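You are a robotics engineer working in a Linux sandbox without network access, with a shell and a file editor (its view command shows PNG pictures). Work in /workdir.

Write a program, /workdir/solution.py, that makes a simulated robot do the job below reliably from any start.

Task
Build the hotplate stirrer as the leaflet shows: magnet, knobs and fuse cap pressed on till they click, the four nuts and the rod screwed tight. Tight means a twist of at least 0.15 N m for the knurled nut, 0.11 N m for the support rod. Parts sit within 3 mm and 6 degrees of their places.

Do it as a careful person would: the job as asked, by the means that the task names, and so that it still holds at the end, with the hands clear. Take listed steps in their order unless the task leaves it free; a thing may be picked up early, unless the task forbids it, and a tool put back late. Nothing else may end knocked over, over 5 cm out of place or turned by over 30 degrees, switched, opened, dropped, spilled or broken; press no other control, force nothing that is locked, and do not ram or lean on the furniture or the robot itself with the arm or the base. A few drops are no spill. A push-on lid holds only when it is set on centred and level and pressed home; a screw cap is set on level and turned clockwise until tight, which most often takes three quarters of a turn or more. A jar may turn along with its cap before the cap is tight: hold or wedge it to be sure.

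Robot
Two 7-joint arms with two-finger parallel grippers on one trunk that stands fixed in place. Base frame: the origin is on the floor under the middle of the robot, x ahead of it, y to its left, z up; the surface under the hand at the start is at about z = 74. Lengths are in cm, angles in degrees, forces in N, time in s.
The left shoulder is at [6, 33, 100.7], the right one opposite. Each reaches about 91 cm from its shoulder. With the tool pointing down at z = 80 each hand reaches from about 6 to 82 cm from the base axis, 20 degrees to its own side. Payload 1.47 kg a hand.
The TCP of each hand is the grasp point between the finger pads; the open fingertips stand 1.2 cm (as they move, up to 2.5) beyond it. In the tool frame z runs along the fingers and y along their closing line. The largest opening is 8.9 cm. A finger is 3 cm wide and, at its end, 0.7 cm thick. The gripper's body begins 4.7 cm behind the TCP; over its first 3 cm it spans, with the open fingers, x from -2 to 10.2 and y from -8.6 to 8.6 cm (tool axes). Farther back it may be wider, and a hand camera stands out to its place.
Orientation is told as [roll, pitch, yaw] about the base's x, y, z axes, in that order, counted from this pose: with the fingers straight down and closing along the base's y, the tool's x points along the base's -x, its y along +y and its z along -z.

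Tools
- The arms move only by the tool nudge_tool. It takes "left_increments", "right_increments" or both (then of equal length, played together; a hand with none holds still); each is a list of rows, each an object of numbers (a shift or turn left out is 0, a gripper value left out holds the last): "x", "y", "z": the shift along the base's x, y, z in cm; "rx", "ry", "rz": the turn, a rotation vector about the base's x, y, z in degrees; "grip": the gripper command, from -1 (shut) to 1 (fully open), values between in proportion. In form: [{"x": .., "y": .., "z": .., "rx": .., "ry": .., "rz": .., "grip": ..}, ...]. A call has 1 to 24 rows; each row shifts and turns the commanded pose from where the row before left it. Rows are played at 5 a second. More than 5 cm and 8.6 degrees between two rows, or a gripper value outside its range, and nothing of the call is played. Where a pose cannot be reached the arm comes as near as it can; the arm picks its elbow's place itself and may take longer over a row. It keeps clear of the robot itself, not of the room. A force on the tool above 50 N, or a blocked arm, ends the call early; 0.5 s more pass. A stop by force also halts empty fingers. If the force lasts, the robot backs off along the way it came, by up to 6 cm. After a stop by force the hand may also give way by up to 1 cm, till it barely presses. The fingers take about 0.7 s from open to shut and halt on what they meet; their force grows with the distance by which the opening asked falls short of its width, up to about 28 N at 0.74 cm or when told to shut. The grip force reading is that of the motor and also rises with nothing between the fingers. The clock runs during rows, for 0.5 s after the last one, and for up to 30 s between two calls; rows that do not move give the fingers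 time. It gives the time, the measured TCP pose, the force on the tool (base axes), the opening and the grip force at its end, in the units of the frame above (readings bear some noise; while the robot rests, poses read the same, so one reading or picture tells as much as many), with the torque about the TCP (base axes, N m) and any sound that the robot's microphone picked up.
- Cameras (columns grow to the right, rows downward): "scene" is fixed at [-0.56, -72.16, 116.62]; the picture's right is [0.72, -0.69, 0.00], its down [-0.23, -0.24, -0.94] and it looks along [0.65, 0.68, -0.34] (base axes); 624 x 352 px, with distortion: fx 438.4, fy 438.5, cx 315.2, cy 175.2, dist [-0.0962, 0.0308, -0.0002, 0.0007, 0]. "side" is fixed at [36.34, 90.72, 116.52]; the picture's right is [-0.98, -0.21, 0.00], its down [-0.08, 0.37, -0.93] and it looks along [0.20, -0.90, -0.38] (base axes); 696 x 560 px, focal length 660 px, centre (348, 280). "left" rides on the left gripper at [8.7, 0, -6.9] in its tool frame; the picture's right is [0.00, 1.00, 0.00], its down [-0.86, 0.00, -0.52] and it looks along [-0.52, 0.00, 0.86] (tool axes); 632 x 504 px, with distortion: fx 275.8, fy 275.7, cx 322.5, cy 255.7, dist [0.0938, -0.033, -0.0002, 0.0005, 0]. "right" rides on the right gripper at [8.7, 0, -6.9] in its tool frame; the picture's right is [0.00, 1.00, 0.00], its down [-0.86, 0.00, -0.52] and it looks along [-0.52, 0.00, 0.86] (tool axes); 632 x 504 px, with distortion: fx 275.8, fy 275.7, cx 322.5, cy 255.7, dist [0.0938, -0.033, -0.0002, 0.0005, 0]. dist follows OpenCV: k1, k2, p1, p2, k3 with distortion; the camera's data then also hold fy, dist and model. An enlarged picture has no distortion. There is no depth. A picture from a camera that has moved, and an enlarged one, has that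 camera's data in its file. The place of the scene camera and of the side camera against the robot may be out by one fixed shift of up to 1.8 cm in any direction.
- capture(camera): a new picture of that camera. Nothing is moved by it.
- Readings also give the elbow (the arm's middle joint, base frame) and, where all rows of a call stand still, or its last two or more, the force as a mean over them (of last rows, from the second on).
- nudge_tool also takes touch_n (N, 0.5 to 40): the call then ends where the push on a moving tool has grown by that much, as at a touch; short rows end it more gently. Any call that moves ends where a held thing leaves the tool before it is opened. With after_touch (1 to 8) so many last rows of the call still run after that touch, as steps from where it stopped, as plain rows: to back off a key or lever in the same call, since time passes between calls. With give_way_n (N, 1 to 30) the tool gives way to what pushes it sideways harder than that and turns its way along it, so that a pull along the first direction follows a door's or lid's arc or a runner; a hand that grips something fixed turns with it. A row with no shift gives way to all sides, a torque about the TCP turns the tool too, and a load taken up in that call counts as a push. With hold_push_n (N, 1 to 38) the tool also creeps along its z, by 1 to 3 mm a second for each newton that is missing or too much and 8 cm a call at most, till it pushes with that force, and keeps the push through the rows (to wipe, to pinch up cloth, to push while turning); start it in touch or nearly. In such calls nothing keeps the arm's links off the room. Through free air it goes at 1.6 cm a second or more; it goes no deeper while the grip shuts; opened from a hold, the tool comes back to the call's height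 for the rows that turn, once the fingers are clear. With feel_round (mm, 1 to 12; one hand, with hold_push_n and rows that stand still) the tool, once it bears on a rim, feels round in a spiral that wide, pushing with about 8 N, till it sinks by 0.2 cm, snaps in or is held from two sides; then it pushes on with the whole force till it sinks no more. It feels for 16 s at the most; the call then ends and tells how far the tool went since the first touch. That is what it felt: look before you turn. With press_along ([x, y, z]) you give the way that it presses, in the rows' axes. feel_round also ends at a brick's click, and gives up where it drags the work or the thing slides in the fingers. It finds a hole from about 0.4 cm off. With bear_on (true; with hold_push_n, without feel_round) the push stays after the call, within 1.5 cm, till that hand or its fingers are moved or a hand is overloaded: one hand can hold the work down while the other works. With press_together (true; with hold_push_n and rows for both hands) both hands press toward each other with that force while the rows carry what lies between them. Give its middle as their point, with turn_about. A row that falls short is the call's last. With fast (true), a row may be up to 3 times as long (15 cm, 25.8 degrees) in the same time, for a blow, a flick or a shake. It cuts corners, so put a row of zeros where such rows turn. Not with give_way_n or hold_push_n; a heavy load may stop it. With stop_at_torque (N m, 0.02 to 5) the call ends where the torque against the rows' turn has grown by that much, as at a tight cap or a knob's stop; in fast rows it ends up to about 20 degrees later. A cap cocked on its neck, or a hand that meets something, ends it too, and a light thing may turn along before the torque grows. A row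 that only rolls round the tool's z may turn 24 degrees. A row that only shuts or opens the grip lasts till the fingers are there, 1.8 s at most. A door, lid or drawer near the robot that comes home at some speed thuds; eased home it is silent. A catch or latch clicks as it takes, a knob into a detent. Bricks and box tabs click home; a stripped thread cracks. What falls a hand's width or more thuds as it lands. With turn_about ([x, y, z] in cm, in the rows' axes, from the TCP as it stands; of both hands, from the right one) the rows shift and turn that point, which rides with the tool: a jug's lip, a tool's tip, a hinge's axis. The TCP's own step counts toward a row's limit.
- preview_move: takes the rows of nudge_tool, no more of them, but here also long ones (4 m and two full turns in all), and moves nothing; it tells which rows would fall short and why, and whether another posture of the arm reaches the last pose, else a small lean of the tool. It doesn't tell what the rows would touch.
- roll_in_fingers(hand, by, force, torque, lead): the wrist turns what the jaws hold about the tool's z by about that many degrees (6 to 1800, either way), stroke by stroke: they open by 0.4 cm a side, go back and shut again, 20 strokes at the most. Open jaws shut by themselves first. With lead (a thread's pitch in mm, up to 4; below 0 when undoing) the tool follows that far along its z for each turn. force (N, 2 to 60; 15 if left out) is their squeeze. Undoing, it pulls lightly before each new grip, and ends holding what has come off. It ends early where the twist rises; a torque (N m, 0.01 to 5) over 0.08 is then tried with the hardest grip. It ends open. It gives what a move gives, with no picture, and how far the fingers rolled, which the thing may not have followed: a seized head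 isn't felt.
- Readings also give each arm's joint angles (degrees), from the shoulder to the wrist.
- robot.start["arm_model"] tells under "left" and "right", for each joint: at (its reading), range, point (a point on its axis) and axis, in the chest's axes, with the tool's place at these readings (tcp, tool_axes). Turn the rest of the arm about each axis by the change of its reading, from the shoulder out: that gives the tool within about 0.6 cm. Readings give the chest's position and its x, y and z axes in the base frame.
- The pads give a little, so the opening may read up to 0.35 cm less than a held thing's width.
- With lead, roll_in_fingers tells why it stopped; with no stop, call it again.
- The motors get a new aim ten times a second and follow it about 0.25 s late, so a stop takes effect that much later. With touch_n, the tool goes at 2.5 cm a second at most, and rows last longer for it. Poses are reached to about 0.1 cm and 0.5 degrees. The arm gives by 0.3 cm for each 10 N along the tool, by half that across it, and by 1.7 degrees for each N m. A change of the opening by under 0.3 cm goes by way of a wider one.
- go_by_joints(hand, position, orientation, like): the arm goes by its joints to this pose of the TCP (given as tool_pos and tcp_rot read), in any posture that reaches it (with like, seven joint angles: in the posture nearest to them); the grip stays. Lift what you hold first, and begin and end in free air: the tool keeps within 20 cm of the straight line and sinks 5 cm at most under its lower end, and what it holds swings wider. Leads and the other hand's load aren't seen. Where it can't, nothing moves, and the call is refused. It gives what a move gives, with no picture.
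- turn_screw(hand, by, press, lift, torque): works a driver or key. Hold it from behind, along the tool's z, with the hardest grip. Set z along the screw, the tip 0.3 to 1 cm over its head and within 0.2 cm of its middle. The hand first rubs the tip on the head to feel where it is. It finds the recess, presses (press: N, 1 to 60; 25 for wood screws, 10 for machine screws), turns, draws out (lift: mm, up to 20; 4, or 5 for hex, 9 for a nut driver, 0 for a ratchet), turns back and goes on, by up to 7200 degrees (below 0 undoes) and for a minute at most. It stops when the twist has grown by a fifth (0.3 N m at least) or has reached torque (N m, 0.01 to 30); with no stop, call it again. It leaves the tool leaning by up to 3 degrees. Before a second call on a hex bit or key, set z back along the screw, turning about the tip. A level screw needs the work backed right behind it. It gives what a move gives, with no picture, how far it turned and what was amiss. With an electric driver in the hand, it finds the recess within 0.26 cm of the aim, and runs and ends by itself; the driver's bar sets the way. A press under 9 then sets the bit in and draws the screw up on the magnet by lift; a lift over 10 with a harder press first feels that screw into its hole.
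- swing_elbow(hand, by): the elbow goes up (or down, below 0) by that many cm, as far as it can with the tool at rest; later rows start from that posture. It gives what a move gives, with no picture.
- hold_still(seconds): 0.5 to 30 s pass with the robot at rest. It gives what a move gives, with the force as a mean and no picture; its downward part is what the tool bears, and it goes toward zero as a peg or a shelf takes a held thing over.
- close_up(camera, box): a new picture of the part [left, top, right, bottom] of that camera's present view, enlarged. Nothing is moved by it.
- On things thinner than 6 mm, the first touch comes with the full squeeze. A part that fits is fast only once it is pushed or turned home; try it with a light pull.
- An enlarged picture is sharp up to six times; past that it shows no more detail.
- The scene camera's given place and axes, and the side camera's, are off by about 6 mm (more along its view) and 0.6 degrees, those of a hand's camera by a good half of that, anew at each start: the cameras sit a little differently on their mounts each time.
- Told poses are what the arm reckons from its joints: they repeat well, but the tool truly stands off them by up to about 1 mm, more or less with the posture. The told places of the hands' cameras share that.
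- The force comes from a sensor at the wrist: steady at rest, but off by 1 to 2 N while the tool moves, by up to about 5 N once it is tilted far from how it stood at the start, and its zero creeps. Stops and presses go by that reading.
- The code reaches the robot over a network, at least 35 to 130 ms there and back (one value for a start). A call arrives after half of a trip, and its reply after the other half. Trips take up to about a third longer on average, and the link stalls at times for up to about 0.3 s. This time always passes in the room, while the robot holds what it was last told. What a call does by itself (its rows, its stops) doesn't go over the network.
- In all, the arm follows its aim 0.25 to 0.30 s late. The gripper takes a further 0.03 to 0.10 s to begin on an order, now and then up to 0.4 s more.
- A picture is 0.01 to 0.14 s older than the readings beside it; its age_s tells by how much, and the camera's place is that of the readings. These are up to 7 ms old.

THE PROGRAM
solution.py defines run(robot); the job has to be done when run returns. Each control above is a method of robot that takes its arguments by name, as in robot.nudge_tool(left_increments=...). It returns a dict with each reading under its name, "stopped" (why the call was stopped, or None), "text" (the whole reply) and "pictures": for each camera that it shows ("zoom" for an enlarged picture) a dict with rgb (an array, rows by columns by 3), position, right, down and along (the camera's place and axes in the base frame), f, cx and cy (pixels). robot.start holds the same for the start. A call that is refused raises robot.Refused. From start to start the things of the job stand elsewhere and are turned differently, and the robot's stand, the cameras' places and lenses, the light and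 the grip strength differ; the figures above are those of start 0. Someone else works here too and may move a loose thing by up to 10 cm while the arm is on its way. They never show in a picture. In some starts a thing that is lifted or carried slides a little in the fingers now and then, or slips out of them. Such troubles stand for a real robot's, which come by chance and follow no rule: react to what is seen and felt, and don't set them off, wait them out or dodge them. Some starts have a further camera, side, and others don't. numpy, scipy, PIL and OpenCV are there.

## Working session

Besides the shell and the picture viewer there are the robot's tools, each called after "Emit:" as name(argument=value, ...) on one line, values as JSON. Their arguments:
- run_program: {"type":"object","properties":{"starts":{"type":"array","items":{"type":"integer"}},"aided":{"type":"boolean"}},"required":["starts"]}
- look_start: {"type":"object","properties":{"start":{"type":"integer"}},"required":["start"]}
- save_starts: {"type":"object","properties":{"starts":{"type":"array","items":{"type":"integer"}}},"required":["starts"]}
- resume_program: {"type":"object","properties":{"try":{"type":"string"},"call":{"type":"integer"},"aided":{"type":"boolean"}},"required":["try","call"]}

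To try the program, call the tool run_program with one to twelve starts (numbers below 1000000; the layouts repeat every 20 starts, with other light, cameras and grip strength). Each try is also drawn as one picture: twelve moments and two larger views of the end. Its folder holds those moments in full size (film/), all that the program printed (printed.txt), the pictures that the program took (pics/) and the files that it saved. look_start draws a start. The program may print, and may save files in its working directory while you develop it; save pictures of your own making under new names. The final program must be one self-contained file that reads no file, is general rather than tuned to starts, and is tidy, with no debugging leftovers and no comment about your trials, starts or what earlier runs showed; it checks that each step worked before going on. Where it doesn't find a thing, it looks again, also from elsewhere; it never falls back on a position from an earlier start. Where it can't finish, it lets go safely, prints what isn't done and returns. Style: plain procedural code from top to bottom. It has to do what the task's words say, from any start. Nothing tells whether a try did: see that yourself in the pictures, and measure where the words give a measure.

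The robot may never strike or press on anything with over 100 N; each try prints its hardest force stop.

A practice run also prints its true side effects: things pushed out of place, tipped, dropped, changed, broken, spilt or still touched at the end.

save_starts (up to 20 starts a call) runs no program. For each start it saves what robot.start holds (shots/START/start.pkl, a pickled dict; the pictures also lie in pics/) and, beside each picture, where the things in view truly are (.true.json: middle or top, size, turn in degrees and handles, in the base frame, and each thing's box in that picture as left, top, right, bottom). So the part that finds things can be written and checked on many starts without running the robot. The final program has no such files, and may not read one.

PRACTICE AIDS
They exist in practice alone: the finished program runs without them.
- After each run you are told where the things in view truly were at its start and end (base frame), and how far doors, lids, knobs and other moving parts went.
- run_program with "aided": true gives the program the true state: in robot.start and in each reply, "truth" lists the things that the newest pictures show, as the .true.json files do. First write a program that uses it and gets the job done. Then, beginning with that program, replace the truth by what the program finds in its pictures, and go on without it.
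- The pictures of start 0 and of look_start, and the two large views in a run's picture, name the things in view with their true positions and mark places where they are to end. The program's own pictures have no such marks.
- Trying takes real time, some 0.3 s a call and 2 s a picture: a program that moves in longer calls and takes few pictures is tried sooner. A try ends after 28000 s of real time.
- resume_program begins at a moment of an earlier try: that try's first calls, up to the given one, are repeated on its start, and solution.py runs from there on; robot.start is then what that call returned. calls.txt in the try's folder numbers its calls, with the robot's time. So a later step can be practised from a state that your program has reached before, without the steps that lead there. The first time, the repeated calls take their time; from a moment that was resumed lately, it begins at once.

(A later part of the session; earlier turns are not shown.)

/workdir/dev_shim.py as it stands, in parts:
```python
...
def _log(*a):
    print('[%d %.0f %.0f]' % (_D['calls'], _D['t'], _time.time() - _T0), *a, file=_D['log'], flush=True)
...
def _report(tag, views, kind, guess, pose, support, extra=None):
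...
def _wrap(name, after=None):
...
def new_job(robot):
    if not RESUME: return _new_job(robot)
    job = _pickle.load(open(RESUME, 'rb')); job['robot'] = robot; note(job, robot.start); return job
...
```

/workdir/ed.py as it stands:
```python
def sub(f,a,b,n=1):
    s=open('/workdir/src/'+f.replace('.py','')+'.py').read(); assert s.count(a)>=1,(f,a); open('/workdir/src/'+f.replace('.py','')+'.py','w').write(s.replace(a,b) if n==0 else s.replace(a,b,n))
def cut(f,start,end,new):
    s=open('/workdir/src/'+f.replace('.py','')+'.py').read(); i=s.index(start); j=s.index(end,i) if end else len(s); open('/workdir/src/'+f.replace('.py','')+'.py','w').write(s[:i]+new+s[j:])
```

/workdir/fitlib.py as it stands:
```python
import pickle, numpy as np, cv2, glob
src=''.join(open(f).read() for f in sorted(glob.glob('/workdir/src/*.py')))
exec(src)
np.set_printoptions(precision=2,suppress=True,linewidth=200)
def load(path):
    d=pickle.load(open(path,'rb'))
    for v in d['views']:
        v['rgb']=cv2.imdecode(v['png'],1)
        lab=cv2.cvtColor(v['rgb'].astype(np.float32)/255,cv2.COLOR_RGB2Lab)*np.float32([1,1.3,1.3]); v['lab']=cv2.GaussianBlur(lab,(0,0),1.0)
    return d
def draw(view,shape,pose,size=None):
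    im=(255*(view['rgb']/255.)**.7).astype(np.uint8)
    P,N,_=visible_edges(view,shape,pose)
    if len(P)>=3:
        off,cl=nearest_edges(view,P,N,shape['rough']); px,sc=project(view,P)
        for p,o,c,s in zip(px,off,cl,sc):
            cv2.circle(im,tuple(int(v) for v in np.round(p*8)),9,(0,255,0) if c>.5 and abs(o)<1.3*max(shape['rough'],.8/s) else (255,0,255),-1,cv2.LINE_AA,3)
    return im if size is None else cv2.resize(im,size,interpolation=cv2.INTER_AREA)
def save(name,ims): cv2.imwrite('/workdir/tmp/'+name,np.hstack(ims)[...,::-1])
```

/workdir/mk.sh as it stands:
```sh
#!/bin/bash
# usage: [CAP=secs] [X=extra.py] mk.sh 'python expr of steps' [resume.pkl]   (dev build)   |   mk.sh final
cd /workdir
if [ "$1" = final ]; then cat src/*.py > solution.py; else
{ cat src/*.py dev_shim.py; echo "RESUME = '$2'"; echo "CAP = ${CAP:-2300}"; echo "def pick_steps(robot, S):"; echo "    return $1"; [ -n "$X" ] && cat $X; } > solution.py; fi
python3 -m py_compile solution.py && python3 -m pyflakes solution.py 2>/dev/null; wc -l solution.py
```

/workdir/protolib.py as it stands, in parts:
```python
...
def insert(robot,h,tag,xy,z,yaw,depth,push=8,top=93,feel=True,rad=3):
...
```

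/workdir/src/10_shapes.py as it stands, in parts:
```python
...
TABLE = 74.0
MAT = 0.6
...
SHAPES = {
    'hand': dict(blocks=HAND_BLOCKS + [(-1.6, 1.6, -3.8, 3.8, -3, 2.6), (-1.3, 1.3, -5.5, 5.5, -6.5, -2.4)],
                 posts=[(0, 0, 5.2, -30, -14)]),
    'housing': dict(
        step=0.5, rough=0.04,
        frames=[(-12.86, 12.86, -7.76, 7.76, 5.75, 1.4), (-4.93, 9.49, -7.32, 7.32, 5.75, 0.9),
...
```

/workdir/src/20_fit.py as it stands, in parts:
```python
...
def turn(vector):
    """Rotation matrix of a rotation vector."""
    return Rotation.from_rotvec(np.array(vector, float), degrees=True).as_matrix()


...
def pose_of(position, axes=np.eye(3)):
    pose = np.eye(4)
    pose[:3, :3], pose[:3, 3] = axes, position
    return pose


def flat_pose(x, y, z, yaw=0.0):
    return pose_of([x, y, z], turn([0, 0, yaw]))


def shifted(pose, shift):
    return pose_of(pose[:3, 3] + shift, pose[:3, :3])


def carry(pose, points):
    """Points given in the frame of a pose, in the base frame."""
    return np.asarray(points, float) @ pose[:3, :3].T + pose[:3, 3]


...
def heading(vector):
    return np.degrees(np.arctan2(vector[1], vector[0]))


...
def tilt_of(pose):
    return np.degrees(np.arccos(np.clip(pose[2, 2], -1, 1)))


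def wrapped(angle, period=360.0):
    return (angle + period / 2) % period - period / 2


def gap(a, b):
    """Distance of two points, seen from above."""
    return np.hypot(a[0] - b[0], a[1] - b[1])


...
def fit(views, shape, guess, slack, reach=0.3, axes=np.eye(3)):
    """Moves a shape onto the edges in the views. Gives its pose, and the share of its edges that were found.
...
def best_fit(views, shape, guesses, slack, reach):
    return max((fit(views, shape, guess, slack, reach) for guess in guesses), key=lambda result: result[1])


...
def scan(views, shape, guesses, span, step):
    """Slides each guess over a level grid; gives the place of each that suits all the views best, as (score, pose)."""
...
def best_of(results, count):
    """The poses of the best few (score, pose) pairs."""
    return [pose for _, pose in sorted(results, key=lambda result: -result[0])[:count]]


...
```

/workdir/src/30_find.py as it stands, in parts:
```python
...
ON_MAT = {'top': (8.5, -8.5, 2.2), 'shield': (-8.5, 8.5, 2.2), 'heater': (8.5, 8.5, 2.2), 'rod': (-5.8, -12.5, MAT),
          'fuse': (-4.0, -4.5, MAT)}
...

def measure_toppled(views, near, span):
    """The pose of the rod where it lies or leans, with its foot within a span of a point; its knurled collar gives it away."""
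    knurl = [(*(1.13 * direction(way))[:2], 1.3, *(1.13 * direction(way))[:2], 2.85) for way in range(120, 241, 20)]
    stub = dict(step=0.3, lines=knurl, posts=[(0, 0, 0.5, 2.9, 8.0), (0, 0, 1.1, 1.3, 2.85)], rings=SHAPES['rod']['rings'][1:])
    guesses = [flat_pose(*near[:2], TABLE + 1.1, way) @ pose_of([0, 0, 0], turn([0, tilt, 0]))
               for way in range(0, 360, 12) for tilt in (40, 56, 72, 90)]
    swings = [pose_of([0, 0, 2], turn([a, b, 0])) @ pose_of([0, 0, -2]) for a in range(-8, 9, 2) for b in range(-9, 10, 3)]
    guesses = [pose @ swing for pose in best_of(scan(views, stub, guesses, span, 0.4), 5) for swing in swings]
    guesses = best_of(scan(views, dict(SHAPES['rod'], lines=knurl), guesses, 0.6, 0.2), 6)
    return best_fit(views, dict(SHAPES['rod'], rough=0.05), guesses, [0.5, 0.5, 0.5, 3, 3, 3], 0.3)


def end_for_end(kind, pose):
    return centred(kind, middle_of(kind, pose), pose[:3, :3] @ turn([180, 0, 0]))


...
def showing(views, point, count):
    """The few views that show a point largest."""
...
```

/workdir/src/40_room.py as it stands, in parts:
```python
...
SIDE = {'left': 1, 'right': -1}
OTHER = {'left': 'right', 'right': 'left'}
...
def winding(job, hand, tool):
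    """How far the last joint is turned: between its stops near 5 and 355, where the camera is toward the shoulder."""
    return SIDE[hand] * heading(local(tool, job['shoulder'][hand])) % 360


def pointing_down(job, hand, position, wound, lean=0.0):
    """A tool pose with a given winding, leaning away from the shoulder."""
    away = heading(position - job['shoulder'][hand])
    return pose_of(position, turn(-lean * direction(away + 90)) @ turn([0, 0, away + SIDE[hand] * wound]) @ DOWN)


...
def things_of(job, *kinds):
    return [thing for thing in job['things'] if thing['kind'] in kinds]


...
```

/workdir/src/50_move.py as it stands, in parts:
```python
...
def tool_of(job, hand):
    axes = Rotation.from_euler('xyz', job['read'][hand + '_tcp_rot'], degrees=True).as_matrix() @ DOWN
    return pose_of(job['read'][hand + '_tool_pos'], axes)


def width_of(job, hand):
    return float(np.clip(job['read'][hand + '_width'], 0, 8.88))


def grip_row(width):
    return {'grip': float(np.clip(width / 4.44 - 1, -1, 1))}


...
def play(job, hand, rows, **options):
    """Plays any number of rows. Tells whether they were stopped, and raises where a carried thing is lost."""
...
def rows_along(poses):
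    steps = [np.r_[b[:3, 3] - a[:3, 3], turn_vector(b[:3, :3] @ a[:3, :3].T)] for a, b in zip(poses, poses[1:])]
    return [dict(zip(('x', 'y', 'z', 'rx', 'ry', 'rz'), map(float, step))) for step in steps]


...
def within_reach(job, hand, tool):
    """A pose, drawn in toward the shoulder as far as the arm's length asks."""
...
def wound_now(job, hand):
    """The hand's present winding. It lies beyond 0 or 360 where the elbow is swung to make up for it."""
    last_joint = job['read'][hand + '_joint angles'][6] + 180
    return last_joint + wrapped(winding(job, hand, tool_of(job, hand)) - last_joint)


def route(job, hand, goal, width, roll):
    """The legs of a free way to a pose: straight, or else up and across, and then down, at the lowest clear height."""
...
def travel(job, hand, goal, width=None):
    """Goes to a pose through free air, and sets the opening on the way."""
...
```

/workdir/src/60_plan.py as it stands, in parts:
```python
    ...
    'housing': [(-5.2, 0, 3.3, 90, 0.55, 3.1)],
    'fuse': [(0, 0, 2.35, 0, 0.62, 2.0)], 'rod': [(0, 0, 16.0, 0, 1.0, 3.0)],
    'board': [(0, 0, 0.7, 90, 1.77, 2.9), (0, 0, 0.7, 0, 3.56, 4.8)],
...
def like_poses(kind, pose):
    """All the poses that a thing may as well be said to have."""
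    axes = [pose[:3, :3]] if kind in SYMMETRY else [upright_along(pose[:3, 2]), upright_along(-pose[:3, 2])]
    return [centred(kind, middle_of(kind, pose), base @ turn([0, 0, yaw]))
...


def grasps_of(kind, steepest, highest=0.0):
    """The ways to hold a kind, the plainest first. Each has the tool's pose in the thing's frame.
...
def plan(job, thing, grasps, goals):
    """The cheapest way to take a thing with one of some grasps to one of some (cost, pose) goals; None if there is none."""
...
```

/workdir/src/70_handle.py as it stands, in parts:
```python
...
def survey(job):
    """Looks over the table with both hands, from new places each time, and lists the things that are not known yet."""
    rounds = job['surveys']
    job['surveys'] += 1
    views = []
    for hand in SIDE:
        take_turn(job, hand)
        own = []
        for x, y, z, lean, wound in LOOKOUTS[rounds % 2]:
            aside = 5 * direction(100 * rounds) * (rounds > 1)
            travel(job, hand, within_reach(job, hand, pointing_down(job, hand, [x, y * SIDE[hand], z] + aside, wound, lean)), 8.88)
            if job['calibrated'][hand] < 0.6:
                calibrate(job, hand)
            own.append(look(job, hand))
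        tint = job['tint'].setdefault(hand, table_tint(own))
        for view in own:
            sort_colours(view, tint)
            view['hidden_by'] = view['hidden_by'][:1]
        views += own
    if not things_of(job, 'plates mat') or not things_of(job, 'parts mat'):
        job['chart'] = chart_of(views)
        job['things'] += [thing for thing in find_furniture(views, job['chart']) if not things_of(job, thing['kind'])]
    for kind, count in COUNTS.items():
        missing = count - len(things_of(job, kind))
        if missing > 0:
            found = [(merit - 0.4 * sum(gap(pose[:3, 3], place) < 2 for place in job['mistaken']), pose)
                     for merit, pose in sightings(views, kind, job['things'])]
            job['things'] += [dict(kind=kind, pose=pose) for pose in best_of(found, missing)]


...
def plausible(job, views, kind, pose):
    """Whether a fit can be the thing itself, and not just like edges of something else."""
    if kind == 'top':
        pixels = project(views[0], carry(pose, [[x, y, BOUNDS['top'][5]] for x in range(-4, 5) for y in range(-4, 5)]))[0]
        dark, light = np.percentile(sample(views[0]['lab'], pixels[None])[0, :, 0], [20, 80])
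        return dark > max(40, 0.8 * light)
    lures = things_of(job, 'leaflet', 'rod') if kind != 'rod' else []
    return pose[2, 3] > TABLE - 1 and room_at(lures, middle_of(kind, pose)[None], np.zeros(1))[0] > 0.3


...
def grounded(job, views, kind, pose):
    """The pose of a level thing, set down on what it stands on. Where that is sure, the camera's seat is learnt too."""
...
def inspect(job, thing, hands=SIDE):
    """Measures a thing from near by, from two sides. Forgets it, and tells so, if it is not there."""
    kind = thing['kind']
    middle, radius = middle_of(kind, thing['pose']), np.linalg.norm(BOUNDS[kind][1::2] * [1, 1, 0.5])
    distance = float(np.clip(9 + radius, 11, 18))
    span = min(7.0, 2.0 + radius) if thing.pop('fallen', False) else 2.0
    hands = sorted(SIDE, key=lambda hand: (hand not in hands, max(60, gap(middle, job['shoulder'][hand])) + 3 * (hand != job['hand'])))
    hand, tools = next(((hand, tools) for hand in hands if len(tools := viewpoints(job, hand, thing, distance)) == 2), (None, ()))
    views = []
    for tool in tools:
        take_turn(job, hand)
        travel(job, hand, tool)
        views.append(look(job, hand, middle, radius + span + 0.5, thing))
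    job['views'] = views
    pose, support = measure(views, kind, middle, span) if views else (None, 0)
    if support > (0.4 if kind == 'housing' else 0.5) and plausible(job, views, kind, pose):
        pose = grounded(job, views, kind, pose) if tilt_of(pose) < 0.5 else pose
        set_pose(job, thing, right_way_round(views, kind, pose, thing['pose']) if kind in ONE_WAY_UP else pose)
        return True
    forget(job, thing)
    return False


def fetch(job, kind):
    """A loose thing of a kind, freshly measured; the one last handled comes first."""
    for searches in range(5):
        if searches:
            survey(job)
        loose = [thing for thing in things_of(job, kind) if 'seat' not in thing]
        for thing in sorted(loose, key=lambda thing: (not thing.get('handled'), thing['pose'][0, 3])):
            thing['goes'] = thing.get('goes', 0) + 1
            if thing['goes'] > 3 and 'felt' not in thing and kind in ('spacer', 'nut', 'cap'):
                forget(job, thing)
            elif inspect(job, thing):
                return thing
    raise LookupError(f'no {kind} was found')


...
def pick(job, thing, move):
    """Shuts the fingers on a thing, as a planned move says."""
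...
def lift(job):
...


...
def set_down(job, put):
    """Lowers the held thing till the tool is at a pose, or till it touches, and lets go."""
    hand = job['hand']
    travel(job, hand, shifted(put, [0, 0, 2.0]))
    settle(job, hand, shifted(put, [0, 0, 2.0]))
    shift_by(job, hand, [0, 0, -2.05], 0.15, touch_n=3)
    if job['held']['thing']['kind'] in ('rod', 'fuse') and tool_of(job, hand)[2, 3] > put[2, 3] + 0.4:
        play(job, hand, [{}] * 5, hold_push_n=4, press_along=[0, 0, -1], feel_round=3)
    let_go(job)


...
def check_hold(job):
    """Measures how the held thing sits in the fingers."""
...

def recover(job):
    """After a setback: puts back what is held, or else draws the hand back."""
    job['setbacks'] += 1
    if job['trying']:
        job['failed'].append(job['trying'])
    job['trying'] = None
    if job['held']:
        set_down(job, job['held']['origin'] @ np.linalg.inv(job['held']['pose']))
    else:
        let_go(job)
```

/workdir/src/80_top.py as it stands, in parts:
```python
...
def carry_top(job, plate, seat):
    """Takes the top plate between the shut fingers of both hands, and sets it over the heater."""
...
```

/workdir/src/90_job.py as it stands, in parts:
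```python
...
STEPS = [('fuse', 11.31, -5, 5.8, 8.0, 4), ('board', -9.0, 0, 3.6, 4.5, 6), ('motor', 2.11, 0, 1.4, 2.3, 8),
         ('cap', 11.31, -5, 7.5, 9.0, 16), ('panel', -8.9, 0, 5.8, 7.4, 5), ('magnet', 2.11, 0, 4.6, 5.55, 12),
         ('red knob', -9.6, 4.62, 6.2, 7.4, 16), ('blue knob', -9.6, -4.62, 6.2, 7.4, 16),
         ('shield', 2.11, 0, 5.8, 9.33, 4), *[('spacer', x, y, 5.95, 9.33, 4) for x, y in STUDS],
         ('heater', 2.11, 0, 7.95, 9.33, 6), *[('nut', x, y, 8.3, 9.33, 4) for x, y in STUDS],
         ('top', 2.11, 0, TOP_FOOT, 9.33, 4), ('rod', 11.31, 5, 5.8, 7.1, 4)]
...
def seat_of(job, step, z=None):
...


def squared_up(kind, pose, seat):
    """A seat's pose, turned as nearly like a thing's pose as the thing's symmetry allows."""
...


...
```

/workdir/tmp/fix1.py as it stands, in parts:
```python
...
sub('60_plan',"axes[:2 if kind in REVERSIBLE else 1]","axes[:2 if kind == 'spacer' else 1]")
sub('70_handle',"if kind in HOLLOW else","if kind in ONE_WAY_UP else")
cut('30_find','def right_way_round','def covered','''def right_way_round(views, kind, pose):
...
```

```bash
cd /workdir; cat > tmp/t_top2.py <<'E'
import sys, time; sys.path.insert(0,'/workdir')
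from fitlib import *
TRUE={101:(2.9,3.6,-53),102:(2.6,0,-99),103:(1.35,-7.9,123),104:(.2,-1,-39),107:(-.7,-1.3,-158),108:(2.3,0,-90),125:(.6,-1,-39),126:(-.4,-2.5,172),129:(0,0,180),130:(1,-2.6,-1),151:(-1.2,-2.8,164)}
def mt(views, near, span):
    stub = dict(SHAPES['rod'], posts=[(0, 0, 0.5, 2.9, 7.0), (0, 0, 1.1, 1.3, 2.85)])
    stub['rings'] = stub['rings'][1:]
    guesses = [flat_pose(*near[:2], TABLE + 1.1, way) @ pose_of([0, 0, 0], turn([0, tilt, 0])) for way in range(0, 360, 10) for tilt in (46, 62, 77, 92)]
    swings = [pose_of([0, 0, 2], turn([a, b, 0])) @ pose_of([0, 0, -2]) for a in range(-6, 7, 3) for b in range(-6, 7, 3)]
    out = []
    for pose in best_of(scan(views, stub, guesses, span, 0.3), 16):
        sc, p = max(scan(views, SHAPES['rod'], [pose @ s for s in swings], 0.6, 0.2), key=first)
        p, sup = fit(views, dict(SHAPES['rod'], rough=0.05), p, [0.5, 0.5, 0.5, 3, 3, 3], 0.3)
        st = scan(views, stub, [p], 0.2, 0.2)[0][0]
        out.append((sc / len(views), sup, st / len(views), p))
    return out
for s in map(int, sys.argv[1:]):
  for part in (slice(0, 8), slice(8, 14)):
    V = load(f'runs/032_start{s}/views.pkl')['views'][part]; job = pickle.load(open(f'runs/032_start{s}/job_drop.pkl', 'rb'))
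    middle = carry(things_of(job, 'plates mat')[0]['pose'], ON_MAT['rod']); views = showing(V, middle, 3)
    t0 = time.time(); out = mt(views, middle, 8)
    ok = lambda p: gap(p[:3, 3] - middle, TRUE[s]) < 2 and abs(wrapped(heading(p[:3, 2]) - TRUE[s][2])) < 10
    f = lambda L: [round(max([o[i] for o in L], default=0), 2) for i in range(3)]
    print(s, len(views), 'true', f([o for o in out if ok(o[3])]), 'false', f([o for o in out if not ok(o[3])]), 'sum picks', ok(max(out, key=lambda o: sum(o[:3]))[3]), 'cpu %.1f' % (time.time() - t0), flush=True)
E
export OMP_NUM_THREADS=1 OPENBLAS_NUM_THREADS=1
(timeout 280 python3 tmp/t_top2.py 101 102 103 104 107 > tmp/o1.txt 2>&1 &  timeout 280 python3 tmp/t_top2.py 108 125 126 129 130 151 > tmp/o2.txt 2>&1; wait); cat tmp/o1.txt tmp/o2.txt | sed 's/np.float[0-9]*//g'
```

```text
101 3 true [(0.71), (0.55), (0.52)] false [(0.5), (0.47), (0.47)] sum picks True cpu 8.8
101 3 true [(0.46), (0.49), (0.36)] false [(0.44), (0.43), (0.46)] sum picks False cpu 7.8
102 3 true [(0.45), (0.52), (0.33)] false [(0.39), (0.44), (0.33)] sum picks True cpu 8.1
102 3 true [(0.55), (0.63), (0.38)] false [(0.55), (0.53), (0.37)] sum picks True cpu 8.1
103 2 true [(0.63), (0.58), (0.42)] false [(0.53), (0.6), (0.38)] sum picks True cpu 5.8
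103 2 true [(0.61), (0.61), (0.46)] false [(0.52), (0.6), (0.45)] sum picks True cpu 5.8
104 3 true [(0.55), (0.49), (0.48)] false [(0.41), (0.44), (0.38)] sum picks True cpu 8.8
104 2 true [(0.57), (0.67), (0.47)] false [(0.49), (0.49), (0.47)] sum picks True cpu 5.7
107 3 true [(0.54), (0.57), (0.51)] false [(0.51), (0.42), (0.46)] sum picks True cpu 9.0
107 3 true [(0.5), (0.51), (0.4)] false [(0.5), (0.52), (0.39)] sum picks True cpu 8.3
108 3 true [0, 0, 0] false [(0.42), (0.41), (0.3)] sum picks False cpu 9.0
108 3 true [0, 0, 0] false [(0.49), (0.44), (0.36)] sum picks False cpu 8.5
125 3 true [(0.49), (0.51), (0.51)] false [(0.4), (0.52), (0.4)] sum picks True cpu 8.3
125 3 true [(0.58), (0.51), (0.45)] false [(0.42), (0.39), (0.39)] sum picks True cpu 8.0
126 3 true [(0.59), (0.59), (0.5)] false [(0.48), (0.51), (0.56)] sum picks True cpu 8.8
126 3 true [(0.57), (0.56), (0.49)] false [(0.57), (0.57), (0.48)] sum picks False cpu 8.8
129 3 true [(0.44), (0.4), (0.26)] false [(0.38), (0.45), (0.29)] sum picks False cpu 8.6
129 3 true [(0.48), (0.5), (0.37)] false [(0.45), (0.38), (0.45)] sum picks True cpu 8.6
130 3 true [(0.64), (0.59), (0.46)] false [(0.35), (0.42), (0.37)] sum picks True cpu 8.8
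130 3 true [(0.44), (0.55), (0.37)] false [(0.37), (0.48), (0.39)] sum picks True cpu 7.6
151 3 true [(0.53), (0.47), (0.46)] false [(0.49), (0.49), (0.42)] sum picks True cpu 7.9
151 2 true [(0.58), (0.53), (0.57)] false [(0.53), (0.52), (0.49)] sum picks True cpu 5.4
```

```bash
cd /workdir; cat > tmp/e3.py <<'E'
import sys; sys.path.insert(0,'/workdir')
from ed import *
cut('30_find', 'def measure_toppled(', 'def end_for_end(', '''def measure_toppled(views, near, span):
    """The pose of the rod where it lies or leans with its foot within a span of a point, and the share of its edges found."""
    shape = dict(SHAPES['rod'], rough=0.05)
    stub = dict(shape, posts=[(0, 0, 0.5, 2.9, 7.0), shape['posts'][1]], rings=shape['rings'][1:])
    guesses = [pose_of([*near[:2], TABLE + 1.1], turn([0, 0, way]) @ turn([0, tilt, 0]))
               for way in range(0, 360, 10) for tilt in (30, 46, 62, 77, 92)]
    swings = [pose_of([0, 0, 2], turn([a, b, 0])) @ pose_of([0, 0, -2]) for a, b in product(range(-6, 7, 3), repeat=2)]
    guesses = [pose @ swing for pose in best_of(scan(views, stub, guesses, span, 0.3), 18) for swing in swings]
    return best_fit(views, shape, best_of(scan(views, shape, guesses, 0.6, 0.2), 3), [0.5, 0.5, 0.5, 3, 3, 3], 0.3)


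''')
sub('60_plan', """'rod': [(0, 0, 16.0, 0, 1.0, 3.0)],""", """'rod': [(0, 0, z, 0, 1.0, 3.0) for z in (16.0, 7.5, 11.5)],""")
sub('70_handle', """    if support > (0.4 if kind == 'housing' else 0.5) and plausible(job, views, kind, pose):
        pose = grounded(job, views, kind, pose) if tilt_of(pose) < 0.5 else pose
""", """    if views and kind == 'rod' and (support < 0.5 or tilt_of(thing['pose']) > 20):
        upright = tilt_of(thing['pose']) < 20
        thing['pose'], support = measure_toppled(views, thing['pose'][:3, 3], 9.0 if upright else 5.0)
        if support > 0.35 and tilt_of(thing['pose']) > 20:
            return not upright or inspect(job, thing)
    elif support > (0.4 if kind == 'housing' else 0.5) and plausible(job, views, kind, pose):
        if tilt_of(pose) < 0.5:
            pose = thing['stood'] = grounded(job, views, kind, pose)
""")
sub('70_handle', "[dict(kind=kind, pose=pose) for pose in best_of(found, missing)]", "[dict(kind=kind, pose=pose, stood=pose) for pose in best_of(found, missing)]")
sub('70_handle', "def recover(job):", '''def stand_up(job, rod):
    """Sets the toppled rod back into its stand, with the hand leaning."""
    stand = flat_pose(*rod['stood'][:2, 3], TABLE + MAT)
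    grasps = [dict(grasp, cost=grasp['cost'] + grasp['pose'][2, 3] / 5 - 3) for grasp in grasps_of('rod', 55)]
    move = plan(job, rod, grasps, [(0, pose) for pose in like_poses('rod', stand)])
    if move is None:
        raise RuntimeError('the rod cannot be taken where it lies')
    pick(job, rod, move)
    lift(job)
    travel(job, move['hand'], shifted(move['put'], [0, 0, 3.0]))
    check_hold(job)
    set_down(job, squared_up('rod', rod['pose'], stand) @ np.linalg.inv(job['held']['pose']))


def recover(job):''')
sub('70_handle', "feel_round=3)", "feel_round=6)")
sub('90_job', """    if kind == 'top':
        carry_top(job, thing, seat)
""", """    if kind == 'rod' and tilt_of(thing['pose']) > 20:
        stand_up(job, thing)
        return False
    if kind == 'top':
        carry_top(job, thing, seat)
""")
E
python3 tmp/e3.py; cat > tmp/t_su.py <<'E'
import sys, time; sys.path.insert(0,'/workdir')
from fitlib import *
TRUE={101:(2.9,3.6,-53,68,.6),102:(2.6,0,-99,62,.4),103:(1.35,-7.9,123,89,.48),104:(.2,-1,-39,62,.35),107:(-.7,-1.3,-158,94,.6),125:(.6,-1,-39,63,.3),126:(-.4,-2.5,172,90,.9),130:(1,-2.6,-1,90,.9),151:(-1.2,-2.8,164,93,.7)}
t0=time.time(); G = [dict(grasp, cost=grasp['cost'] + grasp['pose'][2, 3] / 5 - 3) for grasp in grasps_of('rod', 55)]; print(len(G), time.time()-t0, len(grasps_of('rod',0)), [g['pose'][2,3] for g in grasps_of('rod',0)])
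for s,(x,y,way,tilt,z) in TRUE.items():
    job = pickle.load(open(f'runs/032_start{s}/job_drop.pkl', 'rb')); job['robot']=None
    st = carry(things_of(job, 'plates mat')[0]['pose'], ON_MAT['rod'])
    rod = dict(kind='rod', pose=pose_of(st+[x,y,z], turn([0,0,way])@turn([0,tilt,0]))); job['things'].append(rod)
    t0=time.time(); m = plan(job, rod, G, [(0, p) for p in like_poses('rod', flat_pose(*st))])
    print(s, st, way, tilt, m and '%s cost %.1f lean %.0f spot %s take tilt %.0f w%.0f put w%.0f' % (m['hand'], m['cost'], 180-tilt_of(m['grasp']['pose']), m['grasp']['pose'][:3,3], 180-tilt_of(m['take']), winding(job,m['hand'],m['take']), winding(job,m['hand'],m['put'])), m and m['grasp']['pose'][2,0].round(2), 'cpu %.1f'%(time.time()-t0), flush=True)
E
timeout 400 python3 tmp/t_su.py
```

```text
408 0.2456223964691162 3 [np.float64(18.526155302213017), np.float64(18.776155302213017), np.float64(18.976155302213016)]
101 [54.52 22.97 74.6 ] -53 68 left cost 3.9 lean 45 spot [ 1.79  0.   17.79] take tilt 34 w168 put w309 0.71 cpu 2.6
102 [52.53 19.27 74.6 ] -99 62 left cost 2.4 lean 35 spot [-1.45  0.    9.57] take tilt 27 w293 put w316 -0.57 cpu 0.9
103 [45.13 29.33 74.6 ] 123 89 left cost 4.9 lean 35 spot [-2.35  0.   12.94] take tilt 54 w75 put w286 -0.57 cpu 1.1
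104 [40.69 12.32 74.6 ] -39 62 left cost 3.2 lean 35 spot [ 1.45  0.   13.57] take tilt 29 w186 put w319 0.57 cpu 3.5
107 [56.99  7.78 74.59] -158 94 left cost 5.3 lean 55 spot [ 2.7   0.   12.05] take tilt 39 w85 put w289 0.82 cpu 0.4
125 [50.85 18.5  74.6 ] -39 63 left cost 2.9 lean 55 spot [2.07 0.   8.95] take tilt 15 w152 put w289 0.82 cpu 1.4
126 [56.32 23.84 74.6 ] 172 90 left cost 3.4 lean 45 spot [-2.32  0.    8.76] take tilt 45 w199 put w319 -0.71 cpu 0.7
130 [49.59  6.47 74.6 ] -1 90 None None cpu 0.1
151 [44.13 22.43 74.6 ] 164 93 None None cpu 0.1
```

```bash
cd /workdir; python3 - <<'E'
from ed import *
sub('70_handle', "grasp['pose'][2, 3] / 5 - 3)", "grasp['pose'][2, 3] / 5)")
sub('70_handle', "kind in ('spacer', 'nut', 'cap'):", "kind in ('spacer', 'nut', 'cap', 'rod'):")
E
grep -h "inspect #.* rod " runs/029_*/trace.txt runs/031_*/trace.txt | grep -o "tilt.*support [0-9.]*" | tr '\n' ';'; echo
cat > tmp/x_rod.py <<'E'
_wrap('stand_up')
_mt = measure_toppled
def measure_toppled(views, near, span):
    t0 = _time.process_time(); pose, support = _mt(views, near, span)
    _report('toppled', views, 'rod', near, pose, support); _log('foot', pose[:3, 3], 'way', heading(pose[:3, 2]), 'cpu', _time.process_time() - t0)
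    return pose, support
_put_in = put_in
_ROD = dict(drops=1)
def put_in(job, step, put):
    if step[0] == 'rod' and _ROD['drops']:
        _ROD['drops'] -= 1
        hand = job['hand']; rng = np.random.default_rng(int(abs(job['robot'].start['left_tool_pos'][0] + job['robot'].start['right_tool_pos'][1]) * 1000))
        goal = shifted(put, [0, 0, 1.7])
        leg = route(job, hand, goal, width_of(job, hand), SIDE[hand] * (wound_now(job, hand) - winding(job, hand, goal)))[0]
        rows = rows_along([tool_of(job, hand)] + leg); k = int(rng.integers(2, max(3, min(len(rows) - 2, 14))))
        rows = rows[:k + 1]; rows[k - 1].update(grip_row(2.5))
        play(job, hand, rows + [{}] * 3); _log('DROPPED rod', k, len(leg), tool_of(job, hand)[:3, 3])
        play(job, hand, [grip_row(0)])
    return _put_in(job, step, put)
E
cat > tmp/x_rod_short.py <<'E'
def _run(robot):
    job = new_job(robot); job['housing_astray'] = False
    fetch(job, 'housing'); inspect(job, things_of(job, 'housing')[0], [OTHER[job['hand']]])
    rod = fetch(job, 'rod')
    move = plan(job, rod, grasps_of('rod', 0), [(0, p) for p in like_poses('rod', rod['pose'])])
    pick(job, rod, move); lift(job)
    goal = within_reach(job, move['hand'], pointing_down(job, move['hand'], carry(seat_of(job, STEPS[-1]), [0, 0, 19.5]), winding(job, move['hand'], move['take'])))
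    for n in range(5):
        try:
            if n == 0: put_in(job, STEPS[-1], goal)
            recover(job)
            rod = fetch(job, 'rod')
            if tilt_of(rod['pose']) < 20: _log('UPRIGHT', rod['pose'][:3, 3], tilt_of(rod['pose'])); break
            stand_up(job, rod)
        except RuntimeError as e: _log('TROUBLE', e)
        except LookupError as e: _log('LOST', e); break
E
cat tmp/x_rod.py tmp/x_rod_short.py > tmp/x.py; tail -22 dev_shim.py; CAP=330 X=tmp/x.py ./mk.sh S
```

```text
tilt 0.0 support 0.80;tilt 0.0 support 0.74;tilt 0.0 support 0.80;tilt 0.0 support 0.73;tilt 0.0 support 0.82;tilt 0.0 support 0.77;tilt 0.0 support 0.83;tilt 0.0 support 0.84;tilt 0.0 support 0.30;tilt 0.0 support 0.50;tilt 0.0 support 0.29;tilt 0.0 support 0.26;tilt 0.0 support 0.25;tilt 0.0 support 0.85;tilt 0.0 support 0.84;tilt 0.0 support 0.81;tilt 0.0 support 0.86;tilt 0.0 support 0.84;tilt 0.0 support 0.80;tilt 0.0 support 0.84;tilt 0.0 support 0.81;tilt 0.0 support 0.83;tilt 0.0 support 0.77;tilt 0.0 support 0.13;
    globals()[name] = outer
for _n in ('pick', 'lift', 'put_in', 'set_down', 'let_go', 'screw_down', 'press_home', 'recover', 'build_in', 'set_housing', 'carry_top', 'ease', 'set_aside', 'tighten_nut', 'tighten_rod', 'nudge_top', 'forget'): _wrap(_n)
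_wrap('off_centre', lambda job, out, *a: out)
_wrap('plan', lambda job, m, *a: m and '%s cost %.1f lean %.0f drop %.2f take %s w%.0f put %s w%.0f' % (m['hand'], m['cost'], 180 - tilt_of(m['grasp']['pose']), m['grasp']['drop'], m['take'][:3, 3], winding(job, m['hand'], m['take']), m['put'][:3, 3], winding(job, m['hand'], m['put'])))
_wrap('survey', lambda job, out: ' '.join('%s(%.0f,%.0f)' % (t['kind'], *t['pose'][:2, 3]) for t in job['things'] if 'seat' not in t) + ' calibrated %s' % job['calibrated'])
_wrap('housing_place', lambda job, out: out[:2, 3] - things_of(job, 'housing')[0]['pose'][:2, 3])
_wrap('helping_pose', lambda job, out, *a: '%s z%s x%s' % (out[:3, 3], out[:3, 2], out[:3, 0]))
_wrap('free_windings', lambda job, out, *a: out)
_wrap('plate_way', lambda job, out, *a: ' '.join('%s %s z%s x%s' % (h, o[:3, 3], o[:3, 2], o[:3, 0]) for h, o in out[1].items()))
_persevere, _new_job, _run = persevere, new_job, run
def persevere(job, step):
    _pickle.dump({k: v for k, v in job.items() if k not in ('robot', 'views')}, open('job_%03d_%s.pkl' % (_D['calls'], step[0].replace(' ', '')), 'wb'))
    _persevere(job, step)
    _log('DONE', step[0])
def new_job(robot):
    if not RESUME: return _new_job(robot)
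    job = _pickle.load(open(RESUME, 'rb')); job['robot'] = robot; note(job, robot.start); return job
def run(robot):
    global STEPS
    STEPS = pick_steps(robot, STEPS)
    try: _run(_Robot(robot))
    finally: print('robot time %.0f, real %.0f, cpu %.0f, calls %d, MB %d' % (_D['t'], _time.time() - _T0, _time.process_time(), _D['calls'], __import__('resource').getrusage(0).ru_maxrss / 1024))
2177 solution.py
```

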